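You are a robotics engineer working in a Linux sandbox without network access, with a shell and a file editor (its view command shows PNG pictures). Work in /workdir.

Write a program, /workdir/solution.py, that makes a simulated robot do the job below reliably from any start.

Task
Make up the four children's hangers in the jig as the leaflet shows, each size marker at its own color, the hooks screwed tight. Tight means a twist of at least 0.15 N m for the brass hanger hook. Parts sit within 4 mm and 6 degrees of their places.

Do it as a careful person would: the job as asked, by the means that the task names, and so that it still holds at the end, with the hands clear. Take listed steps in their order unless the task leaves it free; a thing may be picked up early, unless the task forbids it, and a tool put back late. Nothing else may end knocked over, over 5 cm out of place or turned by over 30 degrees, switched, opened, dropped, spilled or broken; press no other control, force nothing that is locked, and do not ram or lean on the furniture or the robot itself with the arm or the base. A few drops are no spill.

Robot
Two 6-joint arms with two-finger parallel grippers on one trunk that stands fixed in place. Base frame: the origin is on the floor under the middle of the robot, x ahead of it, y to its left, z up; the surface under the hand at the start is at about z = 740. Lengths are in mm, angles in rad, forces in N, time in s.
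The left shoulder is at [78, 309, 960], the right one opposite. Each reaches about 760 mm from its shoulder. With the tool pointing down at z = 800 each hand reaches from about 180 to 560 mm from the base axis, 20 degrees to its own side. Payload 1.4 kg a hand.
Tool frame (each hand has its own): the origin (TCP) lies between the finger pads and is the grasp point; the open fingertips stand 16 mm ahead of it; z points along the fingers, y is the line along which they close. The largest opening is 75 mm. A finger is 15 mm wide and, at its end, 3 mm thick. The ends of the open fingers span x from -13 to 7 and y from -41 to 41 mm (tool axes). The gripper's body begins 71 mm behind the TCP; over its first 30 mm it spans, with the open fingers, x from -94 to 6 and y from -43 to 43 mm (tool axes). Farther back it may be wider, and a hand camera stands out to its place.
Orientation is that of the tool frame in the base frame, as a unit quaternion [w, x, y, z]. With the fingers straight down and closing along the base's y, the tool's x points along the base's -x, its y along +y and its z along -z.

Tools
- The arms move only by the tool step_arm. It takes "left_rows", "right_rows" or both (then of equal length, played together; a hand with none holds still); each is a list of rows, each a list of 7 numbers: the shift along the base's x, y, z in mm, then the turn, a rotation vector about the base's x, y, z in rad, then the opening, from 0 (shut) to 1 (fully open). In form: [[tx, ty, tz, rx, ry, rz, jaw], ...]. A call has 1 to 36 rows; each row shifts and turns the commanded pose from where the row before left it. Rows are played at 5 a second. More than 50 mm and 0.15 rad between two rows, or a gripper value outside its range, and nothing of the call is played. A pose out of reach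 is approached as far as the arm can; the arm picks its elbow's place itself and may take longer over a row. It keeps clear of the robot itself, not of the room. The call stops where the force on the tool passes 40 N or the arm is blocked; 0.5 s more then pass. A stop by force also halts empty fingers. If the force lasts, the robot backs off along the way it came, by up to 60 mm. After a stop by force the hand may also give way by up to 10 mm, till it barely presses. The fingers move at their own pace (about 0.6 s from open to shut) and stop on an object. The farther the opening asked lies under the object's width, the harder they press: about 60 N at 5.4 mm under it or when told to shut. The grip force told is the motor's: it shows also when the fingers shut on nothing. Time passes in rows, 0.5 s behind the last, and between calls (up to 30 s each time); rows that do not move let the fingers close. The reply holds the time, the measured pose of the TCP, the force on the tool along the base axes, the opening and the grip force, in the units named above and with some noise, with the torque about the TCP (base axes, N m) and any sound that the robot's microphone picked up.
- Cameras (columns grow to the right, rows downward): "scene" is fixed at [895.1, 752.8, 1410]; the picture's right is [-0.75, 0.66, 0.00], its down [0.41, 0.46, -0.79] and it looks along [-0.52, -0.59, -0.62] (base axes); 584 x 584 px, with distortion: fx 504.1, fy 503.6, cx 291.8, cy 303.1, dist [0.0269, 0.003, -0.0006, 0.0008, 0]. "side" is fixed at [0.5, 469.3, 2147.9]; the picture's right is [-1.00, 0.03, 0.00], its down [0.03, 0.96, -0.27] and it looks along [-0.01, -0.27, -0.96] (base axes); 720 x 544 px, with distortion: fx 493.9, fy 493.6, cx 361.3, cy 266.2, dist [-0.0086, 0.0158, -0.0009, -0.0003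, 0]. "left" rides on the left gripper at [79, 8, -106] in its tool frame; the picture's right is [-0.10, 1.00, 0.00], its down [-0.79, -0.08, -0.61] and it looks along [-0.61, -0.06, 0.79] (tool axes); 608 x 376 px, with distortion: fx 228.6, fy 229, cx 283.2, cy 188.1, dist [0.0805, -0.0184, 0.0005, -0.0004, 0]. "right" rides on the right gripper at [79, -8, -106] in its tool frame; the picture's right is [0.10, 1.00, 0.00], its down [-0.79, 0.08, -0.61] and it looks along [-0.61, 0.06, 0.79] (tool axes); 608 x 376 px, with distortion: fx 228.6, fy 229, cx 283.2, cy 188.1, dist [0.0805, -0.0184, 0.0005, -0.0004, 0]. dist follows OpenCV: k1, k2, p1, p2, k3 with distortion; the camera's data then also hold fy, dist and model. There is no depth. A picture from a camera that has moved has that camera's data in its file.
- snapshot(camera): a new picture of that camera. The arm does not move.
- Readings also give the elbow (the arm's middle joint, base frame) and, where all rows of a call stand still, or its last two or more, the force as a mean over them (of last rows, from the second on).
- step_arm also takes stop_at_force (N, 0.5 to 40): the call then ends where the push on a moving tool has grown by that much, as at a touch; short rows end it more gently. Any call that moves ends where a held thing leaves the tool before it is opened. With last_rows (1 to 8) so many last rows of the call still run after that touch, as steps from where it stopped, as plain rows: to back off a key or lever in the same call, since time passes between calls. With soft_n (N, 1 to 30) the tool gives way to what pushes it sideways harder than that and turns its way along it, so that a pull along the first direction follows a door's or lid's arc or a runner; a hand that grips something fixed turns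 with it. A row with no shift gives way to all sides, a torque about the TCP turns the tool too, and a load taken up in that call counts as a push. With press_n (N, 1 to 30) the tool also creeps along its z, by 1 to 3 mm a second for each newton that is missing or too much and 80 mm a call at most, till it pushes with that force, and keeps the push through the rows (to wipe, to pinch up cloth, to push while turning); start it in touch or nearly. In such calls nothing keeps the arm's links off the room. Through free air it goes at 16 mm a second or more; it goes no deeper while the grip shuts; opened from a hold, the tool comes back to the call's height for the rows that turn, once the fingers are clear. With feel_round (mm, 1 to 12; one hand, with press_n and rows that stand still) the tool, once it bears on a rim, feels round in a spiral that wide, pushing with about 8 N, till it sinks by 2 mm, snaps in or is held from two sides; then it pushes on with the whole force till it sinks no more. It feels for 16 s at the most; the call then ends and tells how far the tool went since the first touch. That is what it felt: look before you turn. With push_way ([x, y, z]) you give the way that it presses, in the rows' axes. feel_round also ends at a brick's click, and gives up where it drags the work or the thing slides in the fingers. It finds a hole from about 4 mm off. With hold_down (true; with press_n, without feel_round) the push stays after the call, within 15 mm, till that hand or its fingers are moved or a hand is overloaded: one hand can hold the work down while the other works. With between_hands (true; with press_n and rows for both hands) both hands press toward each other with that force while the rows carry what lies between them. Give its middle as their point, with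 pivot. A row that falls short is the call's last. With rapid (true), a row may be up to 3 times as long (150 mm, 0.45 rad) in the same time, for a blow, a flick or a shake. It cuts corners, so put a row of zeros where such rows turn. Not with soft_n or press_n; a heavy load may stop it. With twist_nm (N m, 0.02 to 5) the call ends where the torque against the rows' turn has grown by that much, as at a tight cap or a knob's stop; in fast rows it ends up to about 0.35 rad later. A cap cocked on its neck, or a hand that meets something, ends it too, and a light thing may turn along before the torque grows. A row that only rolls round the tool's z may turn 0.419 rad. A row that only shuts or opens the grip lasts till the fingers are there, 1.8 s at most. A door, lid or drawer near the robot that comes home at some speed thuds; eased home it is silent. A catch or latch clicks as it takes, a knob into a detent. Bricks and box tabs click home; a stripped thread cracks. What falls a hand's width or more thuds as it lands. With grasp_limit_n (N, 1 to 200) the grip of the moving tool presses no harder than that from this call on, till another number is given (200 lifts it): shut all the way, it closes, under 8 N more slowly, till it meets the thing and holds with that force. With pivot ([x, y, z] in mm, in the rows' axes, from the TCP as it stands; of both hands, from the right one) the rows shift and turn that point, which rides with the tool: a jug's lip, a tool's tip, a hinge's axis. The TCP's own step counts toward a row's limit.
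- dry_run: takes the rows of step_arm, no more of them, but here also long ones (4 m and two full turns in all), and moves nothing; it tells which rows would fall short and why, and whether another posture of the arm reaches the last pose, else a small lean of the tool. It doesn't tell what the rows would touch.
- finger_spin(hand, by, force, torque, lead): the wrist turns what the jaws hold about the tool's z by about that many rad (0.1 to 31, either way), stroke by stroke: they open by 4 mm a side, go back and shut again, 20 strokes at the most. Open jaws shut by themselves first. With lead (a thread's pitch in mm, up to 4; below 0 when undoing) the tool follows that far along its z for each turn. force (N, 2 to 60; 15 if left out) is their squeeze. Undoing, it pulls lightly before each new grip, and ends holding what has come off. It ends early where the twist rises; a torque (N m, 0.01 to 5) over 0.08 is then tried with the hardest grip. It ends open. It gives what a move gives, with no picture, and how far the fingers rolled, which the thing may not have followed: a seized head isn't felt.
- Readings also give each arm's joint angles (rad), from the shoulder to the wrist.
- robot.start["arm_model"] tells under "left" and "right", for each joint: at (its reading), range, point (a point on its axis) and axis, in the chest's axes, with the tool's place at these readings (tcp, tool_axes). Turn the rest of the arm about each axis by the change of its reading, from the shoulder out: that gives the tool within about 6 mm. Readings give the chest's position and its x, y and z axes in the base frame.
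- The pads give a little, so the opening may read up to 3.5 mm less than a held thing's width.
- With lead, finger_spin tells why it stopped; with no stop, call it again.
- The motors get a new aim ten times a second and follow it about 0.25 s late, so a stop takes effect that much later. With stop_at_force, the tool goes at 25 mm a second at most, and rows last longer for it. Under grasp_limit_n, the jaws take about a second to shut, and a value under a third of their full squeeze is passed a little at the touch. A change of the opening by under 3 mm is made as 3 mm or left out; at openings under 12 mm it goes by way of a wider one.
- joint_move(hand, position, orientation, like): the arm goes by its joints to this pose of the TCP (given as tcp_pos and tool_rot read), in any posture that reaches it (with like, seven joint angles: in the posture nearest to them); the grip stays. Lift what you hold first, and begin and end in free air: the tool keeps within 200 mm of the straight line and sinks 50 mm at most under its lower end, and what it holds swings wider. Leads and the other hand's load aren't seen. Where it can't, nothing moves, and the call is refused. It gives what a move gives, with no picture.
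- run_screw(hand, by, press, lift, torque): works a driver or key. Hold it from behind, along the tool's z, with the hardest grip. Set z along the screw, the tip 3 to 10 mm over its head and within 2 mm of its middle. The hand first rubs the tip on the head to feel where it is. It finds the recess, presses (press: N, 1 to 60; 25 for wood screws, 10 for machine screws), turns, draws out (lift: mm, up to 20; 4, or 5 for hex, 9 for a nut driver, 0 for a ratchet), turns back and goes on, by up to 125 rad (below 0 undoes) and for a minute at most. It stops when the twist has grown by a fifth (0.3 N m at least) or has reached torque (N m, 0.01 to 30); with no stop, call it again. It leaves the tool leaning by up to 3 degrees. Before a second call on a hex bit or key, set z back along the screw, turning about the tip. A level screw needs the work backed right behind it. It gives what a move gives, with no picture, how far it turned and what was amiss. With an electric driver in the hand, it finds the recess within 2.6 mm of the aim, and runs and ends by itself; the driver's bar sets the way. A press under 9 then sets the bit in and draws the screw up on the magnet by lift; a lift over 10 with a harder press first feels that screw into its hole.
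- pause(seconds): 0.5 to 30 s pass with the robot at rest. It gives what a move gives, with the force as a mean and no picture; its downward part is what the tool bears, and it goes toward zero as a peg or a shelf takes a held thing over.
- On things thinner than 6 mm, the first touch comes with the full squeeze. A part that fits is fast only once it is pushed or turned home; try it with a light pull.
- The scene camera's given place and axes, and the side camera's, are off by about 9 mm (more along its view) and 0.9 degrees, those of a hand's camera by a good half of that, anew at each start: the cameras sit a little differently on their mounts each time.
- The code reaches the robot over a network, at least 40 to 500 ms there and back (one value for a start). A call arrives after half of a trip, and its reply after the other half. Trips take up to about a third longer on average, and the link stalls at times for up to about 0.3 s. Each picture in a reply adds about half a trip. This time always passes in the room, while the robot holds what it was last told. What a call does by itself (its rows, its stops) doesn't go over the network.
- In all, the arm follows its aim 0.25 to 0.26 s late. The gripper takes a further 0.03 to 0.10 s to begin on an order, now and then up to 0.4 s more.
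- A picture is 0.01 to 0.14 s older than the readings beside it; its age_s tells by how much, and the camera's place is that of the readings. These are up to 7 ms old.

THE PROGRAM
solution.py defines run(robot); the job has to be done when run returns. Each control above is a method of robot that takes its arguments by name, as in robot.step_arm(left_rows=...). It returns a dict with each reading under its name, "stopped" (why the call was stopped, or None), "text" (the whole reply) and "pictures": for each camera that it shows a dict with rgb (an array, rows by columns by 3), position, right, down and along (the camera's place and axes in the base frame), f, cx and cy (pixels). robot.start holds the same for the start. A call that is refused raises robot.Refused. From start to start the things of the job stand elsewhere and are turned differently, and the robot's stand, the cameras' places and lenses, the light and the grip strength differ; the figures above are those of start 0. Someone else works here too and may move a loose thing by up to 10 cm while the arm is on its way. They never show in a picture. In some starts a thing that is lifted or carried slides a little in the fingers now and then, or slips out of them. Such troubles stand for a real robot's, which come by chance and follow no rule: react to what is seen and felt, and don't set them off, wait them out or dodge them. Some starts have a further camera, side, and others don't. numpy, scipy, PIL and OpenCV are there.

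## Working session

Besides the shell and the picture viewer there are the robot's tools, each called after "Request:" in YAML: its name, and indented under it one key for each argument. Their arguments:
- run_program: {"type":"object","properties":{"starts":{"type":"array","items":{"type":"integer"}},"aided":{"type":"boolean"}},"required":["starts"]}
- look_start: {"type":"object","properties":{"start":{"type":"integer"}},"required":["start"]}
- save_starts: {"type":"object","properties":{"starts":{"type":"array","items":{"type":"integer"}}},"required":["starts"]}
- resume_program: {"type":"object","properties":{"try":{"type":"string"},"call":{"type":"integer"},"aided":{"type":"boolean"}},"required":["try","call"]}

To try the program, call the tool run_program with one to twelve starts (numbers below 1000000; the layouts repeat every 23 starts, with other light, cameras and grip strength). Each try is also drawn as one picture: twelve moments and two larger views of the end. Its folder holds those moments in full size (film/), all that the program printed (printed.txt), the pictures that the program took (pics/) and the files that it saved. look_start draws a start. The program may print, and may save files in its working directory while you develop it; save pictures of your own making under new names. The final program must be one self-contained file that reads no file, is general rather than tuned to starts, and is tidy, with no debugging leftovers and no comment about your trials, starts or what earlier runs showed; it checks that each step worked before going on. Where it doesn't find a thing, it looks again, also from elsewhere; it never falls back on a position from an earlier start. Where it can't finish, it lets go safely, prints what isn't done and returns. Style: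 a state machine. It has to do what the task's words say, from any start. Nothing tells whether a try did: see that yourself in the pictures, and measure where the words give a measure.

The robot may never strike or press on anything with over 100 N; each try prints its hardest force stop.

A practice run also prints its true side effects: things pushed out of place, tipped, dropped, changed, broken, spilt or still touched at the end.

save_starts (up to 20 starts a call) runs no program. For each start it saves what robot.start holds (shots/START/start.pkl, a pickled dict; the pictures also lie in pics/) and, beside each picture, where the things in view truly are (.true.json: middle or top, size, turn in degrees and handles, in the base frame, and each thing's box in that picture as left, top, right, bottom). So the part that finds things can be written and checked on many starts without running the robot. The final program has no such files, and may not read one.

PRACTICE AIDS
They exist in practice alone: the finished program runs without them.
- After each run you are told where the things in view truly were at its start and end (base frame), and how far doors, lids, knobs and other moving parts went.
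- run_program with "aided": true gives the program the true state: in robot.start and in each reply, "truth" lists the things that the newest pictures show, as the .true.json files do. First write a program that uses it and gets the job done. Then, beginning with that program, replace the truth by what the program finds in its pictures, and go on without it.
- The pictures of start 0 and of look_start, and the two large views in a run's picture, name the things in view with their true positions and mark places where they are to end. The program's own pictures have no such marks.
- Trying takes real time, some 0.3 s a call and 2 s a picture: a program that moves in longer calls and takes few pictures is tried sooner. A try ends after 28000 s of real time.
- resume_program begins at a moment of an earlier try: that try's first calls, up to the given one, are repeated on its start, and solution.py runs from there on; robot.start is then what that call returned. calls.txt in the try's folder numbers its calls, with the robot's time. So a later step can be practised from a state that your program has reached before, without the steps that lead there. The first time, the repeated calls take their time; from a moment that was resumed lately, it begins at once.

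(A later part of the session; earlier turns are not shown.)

View /workdir/tmp/a.png

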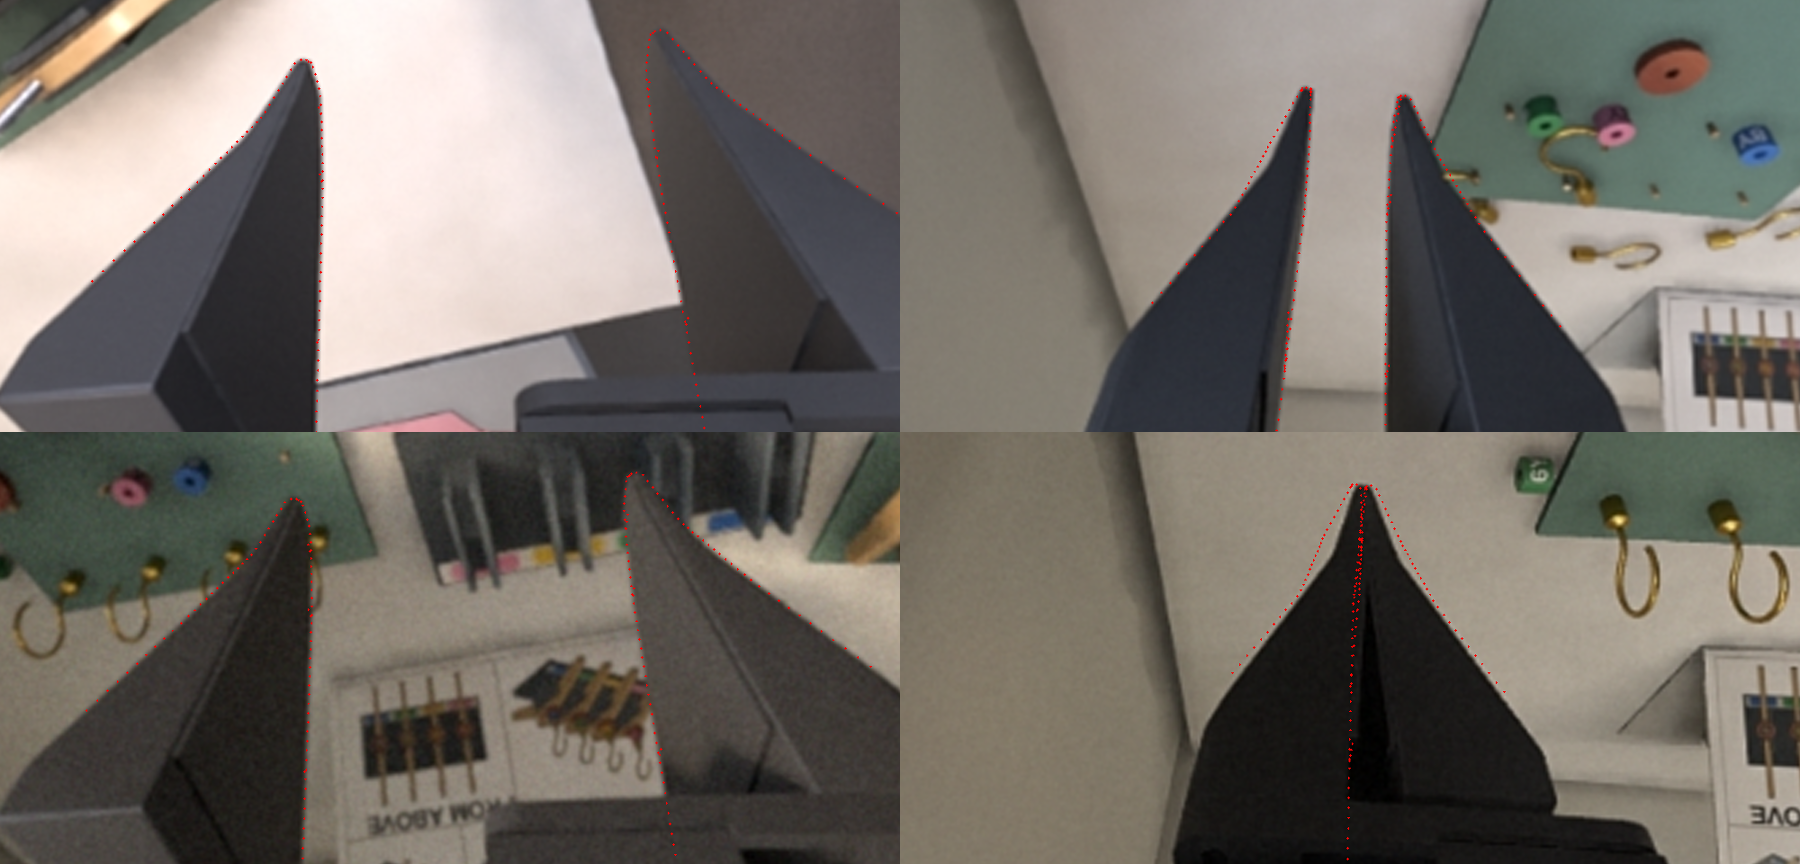

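```bash
cd /workdir && ls -la . src exp tmp runs && cat build.sh && wc -l src/*.py && cat src/a_geom.py
```

```text
.:
total 52
drwxr-xr-x  9 agent agent 4096 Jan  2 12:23 .
drwxr-xr-x 22 root  root  4096 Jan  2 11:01 ..
-rwxr-xr-x  1 agent agent  147 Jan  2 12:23 build.sh
drwxr-xr-x  2 agent agent 4096 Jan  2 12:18 exp
-rw-r--r--  1 agent agent 1541 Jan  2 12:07 lib0.py
drwxr-xr-x  2 agent agent 4096 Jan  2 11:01 pics
drwxr-xr-x 10 agent agent 4096 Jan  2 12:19 runs
drwxr-xr-x 25 agent agent 4096 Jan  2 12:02 shots
-rw-r--r--  1 agent agent 6544 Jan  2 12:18 solution.py
drwxr-xr-x  2 agent agent 4096 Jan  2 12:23 src
drwxr-xr-x  3 agent agent 4096 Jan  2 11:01 start0
drwxr-xr-x  2 agent agent 4096 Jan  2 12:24 tmp

exp:
total 36
drwxr-xr-x 2 agent agent 4096 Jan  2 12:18 .
drwxr-xr-x 9 agent agent 4096 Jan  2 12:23 ..
-rw-r--r-- 1 agent agent 2590 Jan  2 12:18 base.py
-rw-r--r-- 1 agent agent 1645 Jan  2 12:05 e1.py
-rw-r--r-- 1 agent agent 1246 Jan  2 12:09 e2.py
-rw-r--r-- 1 agent agent 2207 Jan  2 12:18 e3.py
-rw-r--r-- 1 agent agent 1747 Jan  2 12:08 kin.py
-rw-r--r-- 1 agent agent 4943 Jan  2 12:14 trk.py

runs:
total 40
drwxr-xr-x 10 agent agent 4096 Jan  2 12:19 .
drwxr-xr-x  9 agent agent 4096 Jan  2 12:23 ..
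drwxr-xr-x  3 agent agent 4096 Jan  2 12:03 003_start18
drwxr-xr-x  4 agent agent 4096 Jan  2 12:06 004_start0
drwxr-xr-x  4 agent agent 4096 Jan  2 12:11 005_start10
drwxr-xr-x  4 agent agent 4096 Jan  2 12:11 005_start13
drwxr-xr-x  4 agent agent 4096 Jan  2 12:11 005_start2
drwxr-xr-x  4 agent agent 4096 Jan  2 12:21 006_start18
drwxr-xr-x  4 agent agent 4096 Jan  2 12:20 006_start6
drwxr-xr-x  4 agent agent 4096 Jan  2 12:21 006_start8

src:
total 32
drwxr-xr-x 2 agent agent 4096 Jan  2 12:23 .
drwxr-xr-x 9 agent agent 4096 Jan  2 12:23 ..
-rw-r--r-- 1 agent agent 6332 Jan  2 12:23 a_geom.py
-rw-r--r-- 1 agent agent 6047 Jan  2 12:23 b_shape.py
-rw-r--r-- 1 agent agent 5718 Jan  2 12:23 d_pic.py

tmp:
total 15336
drwxr-xr-x 2 agent agent    4096 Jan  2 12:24 .
drwxr-xr-x 9 agent agent    4096 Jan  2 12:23 ..
-rw-r--r-- 1 agent agent 1570244 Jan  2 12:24 a.png
-rw-r--r-- 1 agent agent 1234942 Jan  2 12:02 b.png
-rw-r--r-- 1 agent agent    1316 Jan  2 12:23 f0.py
-rw-r--r-- 1 agent agent    4571 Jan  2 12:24 f1.py
-rw-r--r-- 1 agent agent    1934 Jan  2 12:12 j1.py
-rw-r--r-- 1 agent agent    1951 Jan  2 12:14 j2.py
-rw-r--r-- 1 agent agent    2585 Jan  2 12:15 j3.py
-rw-r--r-- 1 agent agent    4609 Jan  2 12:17 j4.py
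-rw-r--r-- 1 agent agent    1691 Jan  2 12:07 k.py
-rw-r--r-- 1 agent agent     816 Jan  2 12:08 k2.py
-rw-r--r-- 1 agent agent   24803 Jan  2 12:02 layouts.txt
-rw-r--r-- 1 agent agent 3224638 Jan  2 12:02 m0.png
-rw-r--r-- 1 agent agent 3366851 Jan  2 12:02 m1.png
-rw-r--r-- 1 agent agent 3243951 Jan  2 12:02 m2.png
-rw-r--r-- 1 agent agent 2890065 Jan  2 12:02 m3.png
-rw-r--r-- 1 agent agent   82750 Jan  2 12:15 poses.pkl
#!/bin/bash
# usage: build.sh [extra files...]  -> solution.py
cd /workdir && cat src/*.py "$@" > solution.py && python3 -m py_compile solution.py
  176 src/a_geom.py
  127 src/b_shape.py
  108 src/d_pic.py
  411 total
import itertools
import math

import cv2
import numpy as np
from scipy import ndimage
from scipy.spatial import ConvexHull
from scipy.spatial.transform import Rotation

# ======================================================================================
# Geometry. Lengths in mm, angles in rad; a pose is a 4 x 4 matrix.
# ======================================================================================

DEG = math.pi / 180
EX, EY, EZ = np.eye(3)
TABLE = 740.0
HANDS = ("left", "right")
SIDE = {"left": 1.0, "right": -1.0}


def norm(v):
    return float(np.linalg.norm(v))


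def unit(v):
    v = np.asarray(v, float)
    return v / np.maximum(np.linalg.norm(v, axis=-1, keepdims=True), 1e-12)


def wrap(angle, period=2 * math.pi):
    return (angle + period / 2) % period - period / 2


def turn(vector):
    """Rotation matrix of a rotation vector."""
    x, y, z = vector
    angle = math.sqrt(x * x + y * y + z * z)
    cross = np.array([[0.0, -z, y], [z, 0.0, -x], [-y, x, 0.0]])
    if angle < 1e-9:
        return np.eye(3) + cross
    return np.eye(3) + math.sin(angle) / angle * cross + (1 - math.cos(angle)) / angle ** 2 * cross @ cross


def turn_vector(matrix):
    return Rotation.from_matrix(matrix).as_rotvec()


def turn_between(a, b):
    """The smallest rotation that takes direction a to direction b."""
    a, b = unit(a), unit(b)
    axis = np.cross(a, b)
    if norm(axis) < 1e-9:
        axis = np.cross(a, EX if abs(a[0]) < 0.9 else EY)
    return turn(unit(axis) * math.acos(np.clip(a @ b, -1, 1)))


def pose(position=(0, 0, 0), rotation=None):
    result = np.eye(4)
    result[:3, 3] = position
    if rotation is not None:
        result[:3, :3] = rotation
    return result


def flat_pose(x, y, z, yaw):
    return pose((x, y, z), turn(EZ * yaw))


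def inverse(frame):
    return pose(-frame[:3, :3].T @ frame[:3, 3], frame[:3, :3].T)


def apply(frame, points):
    return np.asarray(points, float) @ frame[:3, :3].T + frame[:3, 3]


def nudge(frame, step):
    """The frame shifted (step[:3]) and turned (step[3:]) in its own axes."""
    return frame @ pose(step[:3], turn(step[3:]))


def difference(a, b):
    """The step for which nudge(a, step) is b."""
    relative = inverse(a) @ b
    return np.r_[relative[:3, 3], turn_vector(relative[:3, :3])]


def shifted(frame, shift):
    return pose(frame[:3, 3] + shift, frame[:3, :3])


def turned_about(frame, point, rotation):
    return pose(point + rotation @ (frame[:3, 3] - point), rotation @ frame[:3, :3])


def heading(direction):
    return math.atan2(direction[1], direction[0])


def level(angle):
    return np.array([math.cos(angle), math.sin(angle), 0.0])


def tilt_of(frame):
    return math.acos(np.clip(frame[2, 2], -1, 1))


def tool_axes(yaw, pitch=0.0, roll=0.0):
    """Fingers down and the camera looking along yaw; pitch swings the fingers that way too."""
    return turn(EZ * yaw) @ turn(-EY * pitch) @ turn(EX * roll) @ np.diag([-1.0, 1.0, -1.0])


# ======================================================================================
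# Arm kinematics
# ======================================================================================

JOINT_LOW = np.array([-2.583, -1.535, 0.42, -1.535, 0.035, -2.059])
JOINT_HIGH = np.array([3.019, 2.059, 3.054, 1.535, 3.106, 2.059])
JOINT_HOME = np.array([0, 0, math.pi / 2, 0, math.pi / 2, 0])
JOINT_POINTS = np.array([[0, 0, 0], [20, 0, 0], [20, 0, 264], [265, 0, 324], [339, 0, 324], [339, 0, 324.0]])
TOOL_AT_HOME = pose((505.3, 0, 280), np.array([[0, 0, 1], [0, 1, 0], [-1, 0, 0.0]]))
UPPER_ARM, FOREARM, FOREARM_BEND = 264.0, math.hypot(245, 60), math.atan2(60, 245)
WRIST_LINK, WRIST_IN_TOOL = 74.0, np.array([-44, 0, -166.3])


def arm_base(hand):
    return np.array([60, 300 * SIDE[hand], 960.0])


def forward(hand, joints):
    """The tool's pose, and a point on and the direction of each joint's axis."""
    side = SIDE[hand]
    frame, points, axes = pose(arm_base(hand)), [], []
    for point, axis, angle in zip(JOINT_POINTS, (-side * EZ, EY, EY, EY, side * EZ, -side * EX), joints - JOINT_HOME):
        points.append(apply(frame, point))
        axes.append(frame[:3, :3] @ axis)
        rotation = turn(axis * angle)
        frame = frame @ pose(point - rotation @ point, rotation)
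    return frame @ TOOL_AT_HOME, np.array(points), np.array(axes)


def backward(hand, tool):
    """Joint angles for a pose of the tool (elbow up), or None where it is too far."""
    side = SIDE[hand]
    wx, wy, wz = apply(tool, WRIST_IN_TOOL) - arm_base(hand)
    swing = math.atan2(wy, wx)
    out, across = level(swing), level(swing + math.pi / 2)
    fingers = tool[:3, 2]
    pitch = math.atan2(-fingers[2], fingers @ out)
    far = math.hypot(wx, wy) - JOINT_POINTS[1, 0] - WRIST_LINK * math.cos(pitch)
    high = wz + WRIST_LINK * math.sin(pitch)
    span = math.hypot(far, high)
    if not 60 < span < UPPER_ARM + FOREARM - 0.5:
        return None
    shoulder = math.atan2(far, high) - math.acos((UPPER_ARM ** 2 + span ** 2 - FOREARM ** 2) / (2 * UPPER_ARM * span))
    elbow = math.pi / 2 + FOREARM_BEND - math.acos((UPPER_ARM ** 2 + FOREARM ** 2 - span ** 2) / (2 * UPPER_ARM * FOREARM))
    up = out * math.sin(pitch) + EZ * math.cos(pitch)
    sideways = math.asin(max(-1.0, min(1.0, fingers @ across)))
    beside = across * math.cos(sideways) - (out * math.cos(pitch) - EZ * math.sin(pitch)) * math.sin(sideways)
    roll = math.atan2(tool[:3, 1] @ up, tool[:3, 1] @ beside)
    return JOINT_HOME + [-side * swing, shoulder, elbow, pitch - shoulder - elbow, side * sideways, -side * roll]


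def joint_room(joints):
    """How far the joint nearest to its end is from it; below zero where there is no posture."""
    return -1.0 if joints is None else float(min((joints - JOINT_LOW).min(), (JOINT_HIGH - joints).min()))


def gravity_torques(hand, joints):
    """Rough torques of the arm's own weight about its joints, N m."""
    tool, points, axes = forward(hand, joints)
    weights = np.array([0, 12, 10, 4, 4, 6.0])
    centres = np.array([points[0], points[1:3].mean(0), points[2:4].mean(0), points[3:5].mean(0), points[4],
                        apply(tool, (-35, 0, -90))])
    levers = np.array([weights[i:] @ (centres[i:] - points[i]) for i in range(6)])
    return (levers[:, 0] * axes[:, 1] - levers[:, 1] * axes[:, 0]) / 1000
```

```bash
cd /workdir && cat src/b_shape.py src/d_pic.py && cat exp/base.py && cat lib0.py
```

```text
# ======================================================================================
# Shapes: unions of convex pieces, each with a tint that sets it off from what is behind it
# ======================================================================================

TINTS = {"any": (0, 0, 0), "dark": (-1, -1, -1), "light": (1, 1, 1), "mat": (-1, 0.6, 0), "wood": (1, 0, -1),
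         "cedar": (1, -1, 0), "brass": (0.5, 0.5, -1), "pink": (0.7, -1, 0.3), "yellow": (0.5, 0.5, -1),
         "green": (-0.6, 1, -0.4), "blue": (-1, 0, 1), "steel": (0, 0, 0)}


class Marks:
    """Points on edges: where they are, which way the edge runs, which way is outward, the inner side's tint."""

    def __init__(self, table):
        self.table = table
        self.at, self.along, self.out, self.tint = (table[:, i:i + 3] for i in (0, 3, 6, 9))

    def __len__(self):
        return len(self.table)

    def __getitem__(self, which):
        return Marks(self.table[which])

    @staticmethod
    def of(at, along, out, tint):
        return Marks(np.hstack(np.broadcast_arrays(at, along, out, unit(TINTS[tint]))))

    @staticmethod
    def join(many):
        return Marks(np.vstack([np.zeros((0, 12))] + [marks.table for marks in many]))

    @staticmethod
    def line(a, b, out, tint, spacing=4.0):
        a, b = np.array(a, float), np.array(b, float)
        count = max(1, round(norm(b - a) / spacing))
        return Marks.of(a + np.outer((np.arange(count) + 0.5) / count, b - a), unit(b - a), np.array(out, float), tint)

    @staticmethod
    def rectangle(x0, x1, y0, y1, z, tint, spacing=4.0, inset=0.0):
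        return Marks.join([Marks.line((x0 + inset, y0, z), (x1 - inset, y0, z), -EY, tint, spacing),
                           Marks.line((x0 + inset, y1, z), (x1 - inset, y1, z), EY, tint, spacing),
                           Marks.line((x0, y0 + inset, z), (x0, y1 - inset, z), -EX, tint, spacing),
                           Marks.line((x1, y0 + inset, z), (x1, y1 - inset, z), EX, tint, spacing)])

    @staticmethod
    def circle(radius, z, tint, count, outward=1.0):
        rim = np.array([level(angle) for angle in np.arange(count) * 2 * math.pi / count])
        return Marks.of(rim * radius + EZ * z, np.cross(EZ, rim), rim * outward, tint)

    def moved(self, frame):
        rotation = frame[:3, :3].T
        return Marks(np.hstack([apply(frame, self.at), self.along @ rotation, self.out @ rotation, self.tint]))


class Piece:
    """A convex solid."""

    def __init__(self, corners, tint, spacing=4.0):
        hull = ConvexHull(np.asarray(corners, float))
        self.corners, self.tint = hull.points[hull.vertices], tint
        self.planes = np.unique(hull.equations.round(6), axis=0)
        self.centre = (self.corners.min(0) + self.corners.max(0)) / 2
        self.radius = np.linalg.norm(self.corners - self.centre, axis=1).max()
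        marks, sides = [], []
        for face, (corner_ids, neighbours) in enumerate(zip(hull.simplices, hull.neighbors)):
            for k, other in enumerate(neighbours):
                pair = hull.equations[[face, other]]
                if other > face and pair[0, :3] @ pair[1, :3] < 0.9999:
                    a, b = hull.points[np.delete(corner_ids, k)]
                    marks.append(Marks.line(a, b, unit(pair[:, :3].sum(0)), tint, spacing))
                    sides += [pair] * len(marks[-1])
        self.marks, self.sides = Marks.join(marks), np.array(sides)

    def outline(self, eye):
        facing = self.sides @ np.r_[eye, 1.0] > 0
        return self.marks[facing[:, 0] != facing[:, 1]]

    def entry(self, eye, rays):
        """How far along each ray the solid begins; infinite for rays that pass it."""
        result = np.full(len(rays), np.inf)
        offset = self.centre - eye
        near = offset @ offset - (rays @ offset) ** 2 < self.radius ** 2
        if near.any():
            slope = rays[near] @ self.planes[:, :3].T
            reach = -(self.planes @ np.r_[eye, 1.0] + 0.1) / np.where(np.abs(slope) < 1e-9, 1e-9, slope)
            first = np.where(slope < 0, reach, -np.inf).max(1)
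            last = np.where(slope >= 0, reach, np.inf).min(1)
            result[near] = np.where((first < last) & (last > 0), first, np.inf)
        return result


def box(x0, x1, y0, y1, z0, z1, tint, spacing=4.0):
    return Piece(list(itertools.product((x0, x1), (y0, y1), (z0, z1))), tint, spacing)


def lathe(profile, tint, spacing=2.0, sides=24):
    """A solid of revolution about z from (radius, height) pairs."""
    return Piece([level(k * 2 * math.pi / sides) * radius + EZ * z for radius, z in profile for k in range(sides)], tint, spacing)


def slab(outline, thickness, tint):
    """An outline in the x-z plane, given a thickness along y."""
    return Piece([(x, y, z) for x, z in outline for y in (-thickness / 2, thickness / 2)], tint)


class Shape:
    def __init__(self, pieces, drawn=()):
        self.pieces, self.drawn = list(pieces), Marks.join(drawn)
        self.corners = np.vstack([piece.corners for piece in self.pieces])

    def entry(self, eye, rays, tint=None):
        return np.min([np.full(len(rays), np.inf)] + [piece.entry(eye, rays) for piece in self.pieces if tint in (None, piece.tint)], 0)

    def hides(self, eye, points, slack=0.8):
        return self.entry(eye, unit(points - eye)) < np.linalg.norm(points - eye, axis=1) - slack

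    def edges(self, eye):
        """The outline and the drawn edges as they show from this point, all in the shape's frame."""
        found = [self.drawn]
        for tint in dict.fromkeys(piece.tint for piece in self.pieces):
            marks = Marks.join([piece.outline(eye) for piece in self.pieces if piece.tint == tint])
            aside = unit(np.cross(marks.along, marks.at - eye))
            marks.out[:] = aside * np.sign((aside * marks.out).sum(1))[:, None]
            found.append(marks[np.isinf(self.entry(eye, unit(marks.at + 0.6 * marks.out - eye), tint))])
        marks = Marks.join(found)
        return marks[~self.hides(eye, marks.at)]


# ======================================================================================
# Pictures and edge fitting
# ======================================================================================

class Picture:
    """A camera's picture with its lens. `camera` is the pose (right, down, along) believed to be true."""

    def __init__(self, data):
        self.rgb = np.asarray(data["rgb"])
        self.height, self.width = self.rgb.shape[:2]
        self.focal = np.array([data["f"], data.get("fy", data["f"])], float)
        self.middle = np.array([data["cx"], data["cy"]], float)
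        self.lens = np.array(data.get("dist", np.zeros(5)), float)
        u, _, vt = np.linalg.svd(np.array([data["right"], data["down"], data["along"]], float).T)
        self.told = pose(data["position"], u @ vt)
        self.camera = self.told.copy()
        self.smooth = cv2.GaussianBlur(self.rgb.astype(np.float32), (0, 0), 0.6)
        self.blind = np.zeros((self.height, self.width), bool)

    @property
    def eye(self):
        return self.camera[:3, 3]

    def pixels(self, local):
        """Pixels of points given in the camera's frame."""
        depth = np.maximum(local[..., 2], 1e-3)
        x, y = np.clip(local[..., 0] / depth, -4, 4), np.clip(local[..., 1] / depth, -4, 4)
        k1, k2, p1, p2, k3 = self.lens
        r2 = np.minimum(x * x + y * y, 2.6)
        gain = 1 + r2 * (k1 + r2 * (k2 + r2 * k3))
        bent = [x * gain + 2 * p1 * x * y + p2 * (r2 + 2 * x * x), y * gain + p1 * (r2 + 2 * y * y) + 2 * p2 * x * y]
        return np.stack(bent, -1) * self.focal + self.middle

    def project(self, points):
        return self.pixels(apply(inverse(self.camera), points))

    def rays(self, pixels):
        pixels = np.asarray(pixels, float).reshape(-1, 2)
        local = np.c_[(pixels - self.middle) / self.focal, np.ones(len(pixels))]
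        for _ in range(8):
            local[:, :2] += (pixels - self.pixels(local)) / self.focal * 0.9
        return unit(local @ self.camera[:3, :3].T)

    def on_level(self, pixels, z):
        rays = self.rays(pixels)
        return self.eye + rays * ((z - self.eye[2]) / np.minimum(rays[:, 2], -1e-3))[:, None]

    def shows(self, pixels, border=3):
        inside = ((pixels > border) & (pixels < np.array([self.width, self.height]) - 1 - border)).all(-1)
        index = np.clip(np.round(pixels).astype(int), 0, [self.width - 1, self.height - 1])
        return inside & ~self.blind[index[..., 1], index[..., 0]]

    @staticmethod
    def sample(image, pixels, mode=cv2.INTER_LINEAR):
        grid = np.atleast_3d(pixels.T).T.astype(np.float32)
        values = cv2.remap(image, grid[..., 0], grid[..., 1], mode, borderMode=cv2.BORDER_REPLICATE)
        return values.reshape(pixels.shape[:-1] + image.shape[2:])

    def cover(self, shape, relative, grow=0):
        """The pixels that a shape takes up; relative is its pose in the camera's frame."""
        mask = np.zeros((self.height, self.width), np.uint8)
        for piece in shape.pieces:
            local = apply(relative, np.vstack([piece.corners, piece.marks.at[::2]]))
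            if local[:, 2].min() > 5:
                cv2.fillConvexPoly(mask, cv2.convexHull(np.round(self.pixels(local) * 8).astype(np.int32)), 1, shift=3)
        if grow:
            mask = cv2.dilate(mask, cv2.getStructuringElement(cv2.MORPH_ELLIPSE, (2 * grow + 1,) * 2))
        return mask > 0

    def normals(self, marks):
        """Pixels of marks given in the camera's frame, and the outward normals of their edges there."""
        pixels = self.pixels(marks.at)
        along = unit(self.pixels(marks.at + 0.3 * marks.along) - pixels)
        normals = np.c_[-along[:, 1], along[:, 0]]
        outward = ((self.pixels(marks.at + 0.3 * marks.out) - pixels) * normals).sum(1)
        return pixels, normals * np.where(outward < 0, -1, 1)[:, None]

    def find_edges(self, marks, span):
        """Seek each mark's edge within span pixels. Gives the edge's pixels, its normals and a weight from 0 to 1."""
        pixels, normals = self.normals(marks)
        steps = np.arange(-span - 1, span + 1.01, 0.5)
        grid = pixels[:, None] + normals[:, None] * steps[None, :, None]
        along = np.c_[-normals[:, 1], normals[:, 0]][:, None]
        colours = sum(self.sample(self.smooth, grid + k * along, cv2.INTER_CUBIC) for k in (-0.8, 0, 0.8)) / 3
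        drop = colours[:, :-2] - colours[:, 2:]
        strength = np.linalg.norm(drop, axis=2)
        agrees = np.where(marks.tint.any(1)[:, None], (drop * marks.tint[:, None]).sum(2) / (strength + 1e-6), 1.0)
        inner = strength[:, 1:-1]
        peaks = (inner >= strength[:, :-2]) & (inner > strength[:, 2:])
        fitting = np.clip(agrees[:, 1:-1] / 0.15 + 0.3, 0, 1)
        merit = peaks * fitting * np.sqrt(inner) * np.exp(-0.5 * (steps[2:-2] / (0.7 * span)) ** 2)
        rows, best = np.arange(len(marks)), merit.argmax(1)
        a, b, c = (strength[rows, best + k] for k in range(3))
        offset = np.clip(steps[best + 2] + 0.25 * (a - c) / np.minimum(a - 2 * b + c, -1e-6), -span, span)
        weight = (merit.max(1) > 0) * fitting[rows, best] * np.clip((b - 3) / 14, 0, 1)
        return pixels + normals * offset[:, None], normals, weight

    def misfit(self, local, found, normals):
        """Distances in pixels of points (camera frame) from their edges, and the gradients of these distances."""
        pixels = self.pixels(local)
        slopes = [((self.pixels(local + 0.01 * axis) - pixels) * normals).sum(1) / 0.01 for axis in np.eye(3)]
        return ((pixels - found) * normals).sum(1), np.stack(slopes, 1)


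def robust(errors, span):
    return 1 / (1 + (errors / (0.25 * span + 0.1)) ** 2) ** 2
import numpy as np, pickle, time, cv2
from scipy.spatial.transform import Rotation as Rot
DOWN=np.array([[-1.,0,0],[0,1,0],[0,0,-1]])
def q2R(q): return Rot.from_quat([q[1],q[2],q[3],q[0]]).as_matrix()
def R2q(R):
    q=Rot.from_matrix(R).as_quat(); return [q[3],q[0],q[1],q[2]]
def rv(v): return Rot.from_rotvec(v).as_matrix()
def lg(R): return Rot.from_matrix(R).as_rotvec()
def tool(yaw=0,pitch=0,roll=0):
    # degrees; pitch>0 : fingers point outward (along the yaw direction)
    y,p,r=np.radians([yaw,pitch,roll])
    return rv([0,0,y])@rv([0,-p,0])@rv([r,0,0])@DOWN
class X:
    loud=False
    def __init__(s,robot):
        s.r=robot; s.last=dict(robot.start); s.log=[]; s.n=0
        s.cmd={h:s.pose(h) for h in('left','right')}; s.jaw={'left':1.,'right':1.}
        s.keep('start',{},robot.start)
    def pose(s,h): return np.array(s.last[h+'_tcp_pos'],float),q2R(s.last[h+'_tool_rot'])
    def keep(s,name,kw,o,dt=0):
        e={k:v for k,v in o.items() if k!='pictures'}
        e['pictures']={c:dict(p) for c,p in (o.get('pictures') or {}).items()} if name in('snapshot','start') else {}
        e['npics']=list(o.get('pictures') or {})
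        e['call']=name; e['kw']=kw; e['dt']=dt; e['cmd']={h:(c[0].copy(),c[1].copy()) for h,c in s.cmd.items()}
        s.log.append(e)
    def call(s,name,**kw):
        t=time.time(); o=getattr(s.r,name)(**kw); 
        s.last.update({k:v for k,v in o.items() if k!='pictures'}); s.keep(name,kw,o,time.time()-t); return o
    def snap(s,c,tag=''):
        o=s.call('snapshot',camera=c); s.log[-1]['tag']=tag; return o['pictures'][c]
    def rows(s,h,dp,dr,jaw=None,mm=30,rad=.12,hold=0,**kw):
        if jaw is not None: s.jaw[h]=jaw
        n=max(1,int(np.ceil(max(np.linalg.norm(dp)/mm,np.linalg.norm(dr)/rad))))
        row=[float(x) for x in list(np.array(dp)/n)+list(np.array(dr)/n)]+[float(s.jaw[h])]
        rows=[row]*n+[[0,0,0,0,0,0,float(s.jaw[h])]]*hold
        p,R=s.cmd[h]; s.cmd[h]=(p+dp,rv(dr)@R)
        for i in range(0,len(rows),36): o=s.call('step_arm',**{h+'_rows':rows[i:i+36]},**kw)
        return o
    def goto(s,h,p,R,jaw=None,fix=0,**kw):
        cp,cR=s.cmd[h]
        o=s.rows(h,np.array(p)-cp,lg(R@cR.T),jaw,**kw)
        for i in range(fix):
            mp,mR=s.pose(h); o=s.rows(h,np.array(p)-mp,lg(R@mR.T))
        mp,mR=s.pose(h)
        if s.loud: print(h,'goto',np.round(p,1),'err',np.round(mp-p,1),np.round(np.degrees(lg(mR@R.T)),1),'F',s.last[h+'_ft_force'],'M',s.last[h+'_moment'],'op',s.last[h+'_opening'],o.get('stopped'))
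        return o
    def save(s): pickle.dump(s.log,open('log.pkl','wb'))
import pickle, cv2, numpy as np, json, glob
def load(s): return pickle.load(open(f'/workdir/shots/{s}/start.pkl','rb'))
def truth(s):
    th={}
    for f in glob.glob(f'/workdir/shots/{s}/pics/*.true.json'):
        for t in json.load(open(f))['things']:
            th[(t['name'],tuple(t['centre']))]=t
    return [th[k] for k in sorted(th)]
def proj(p,P):
    P=np.asarray(P,float)
    d=P-np.array(p['position'])
    z=d@np.array(p['along']); x=d@np.array(p['right'])/z; y=d@np.array(p['down'])/z
    k1,k2,p1,p2,k3=p['dist']; r2=x*x+y*y
    k=1+k1*r2+k2*r2*r2+k3*r2**3
    xd=x*k+2*p1*x*y+p2*(r2+2*x*x); yd=y*k+p1*(r2+2*y*y)+2*p2*x*y
    return np.stack([p['f']*xd+p['cx'],p['fy']*yd+p['cy']],-1)
def top(p,z=748,x0=250,x1=850,y0=-450,y1=750,s=1.0):
    xs=np.arange(x1,x0,-1/s); ys=np.arange(y1,y0,-1/s)
    X,Y=np.meshgrid(xs,ys,indexing='ij')
    uv=proj(p,np.stack([X,Y,np.full_like(X,z)],-1)).astype(np.float32)
    return cv2.remap(p['rgb'],uv[...,0],uv[...,1],cv2.INTER_CUBIC)[:,:,::-1].copy()
def sheet(ims,cols,out,fx=1):
    ims=[cv2.resize(i,None,fx=fx,fy=fx,interpolation=cv2.INTER_CUBIC) for i in ims]
    h=max(i.shape[0] for i in ims); w=max(i.shape[1] for i in ims)
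    ims=[cv2.copyMakeBorder(i,0,h-i.shape[0],0,w-i.shape[1],0) for i in ims]
    while len(ims)%cols: ims.append(ims[0]*0)
    cv2.imwrite(out,np.vstack([np.hstack(ims[i:i+cols]) for i in range(0,len(ims),cols)]))
def pics(run):
    L=pickle.load(open(f'/workdir/runs/{run}/log.pkl','rb'))
    return [(c,p,e) for e in L for c,p in e['pictures'].items()]
```

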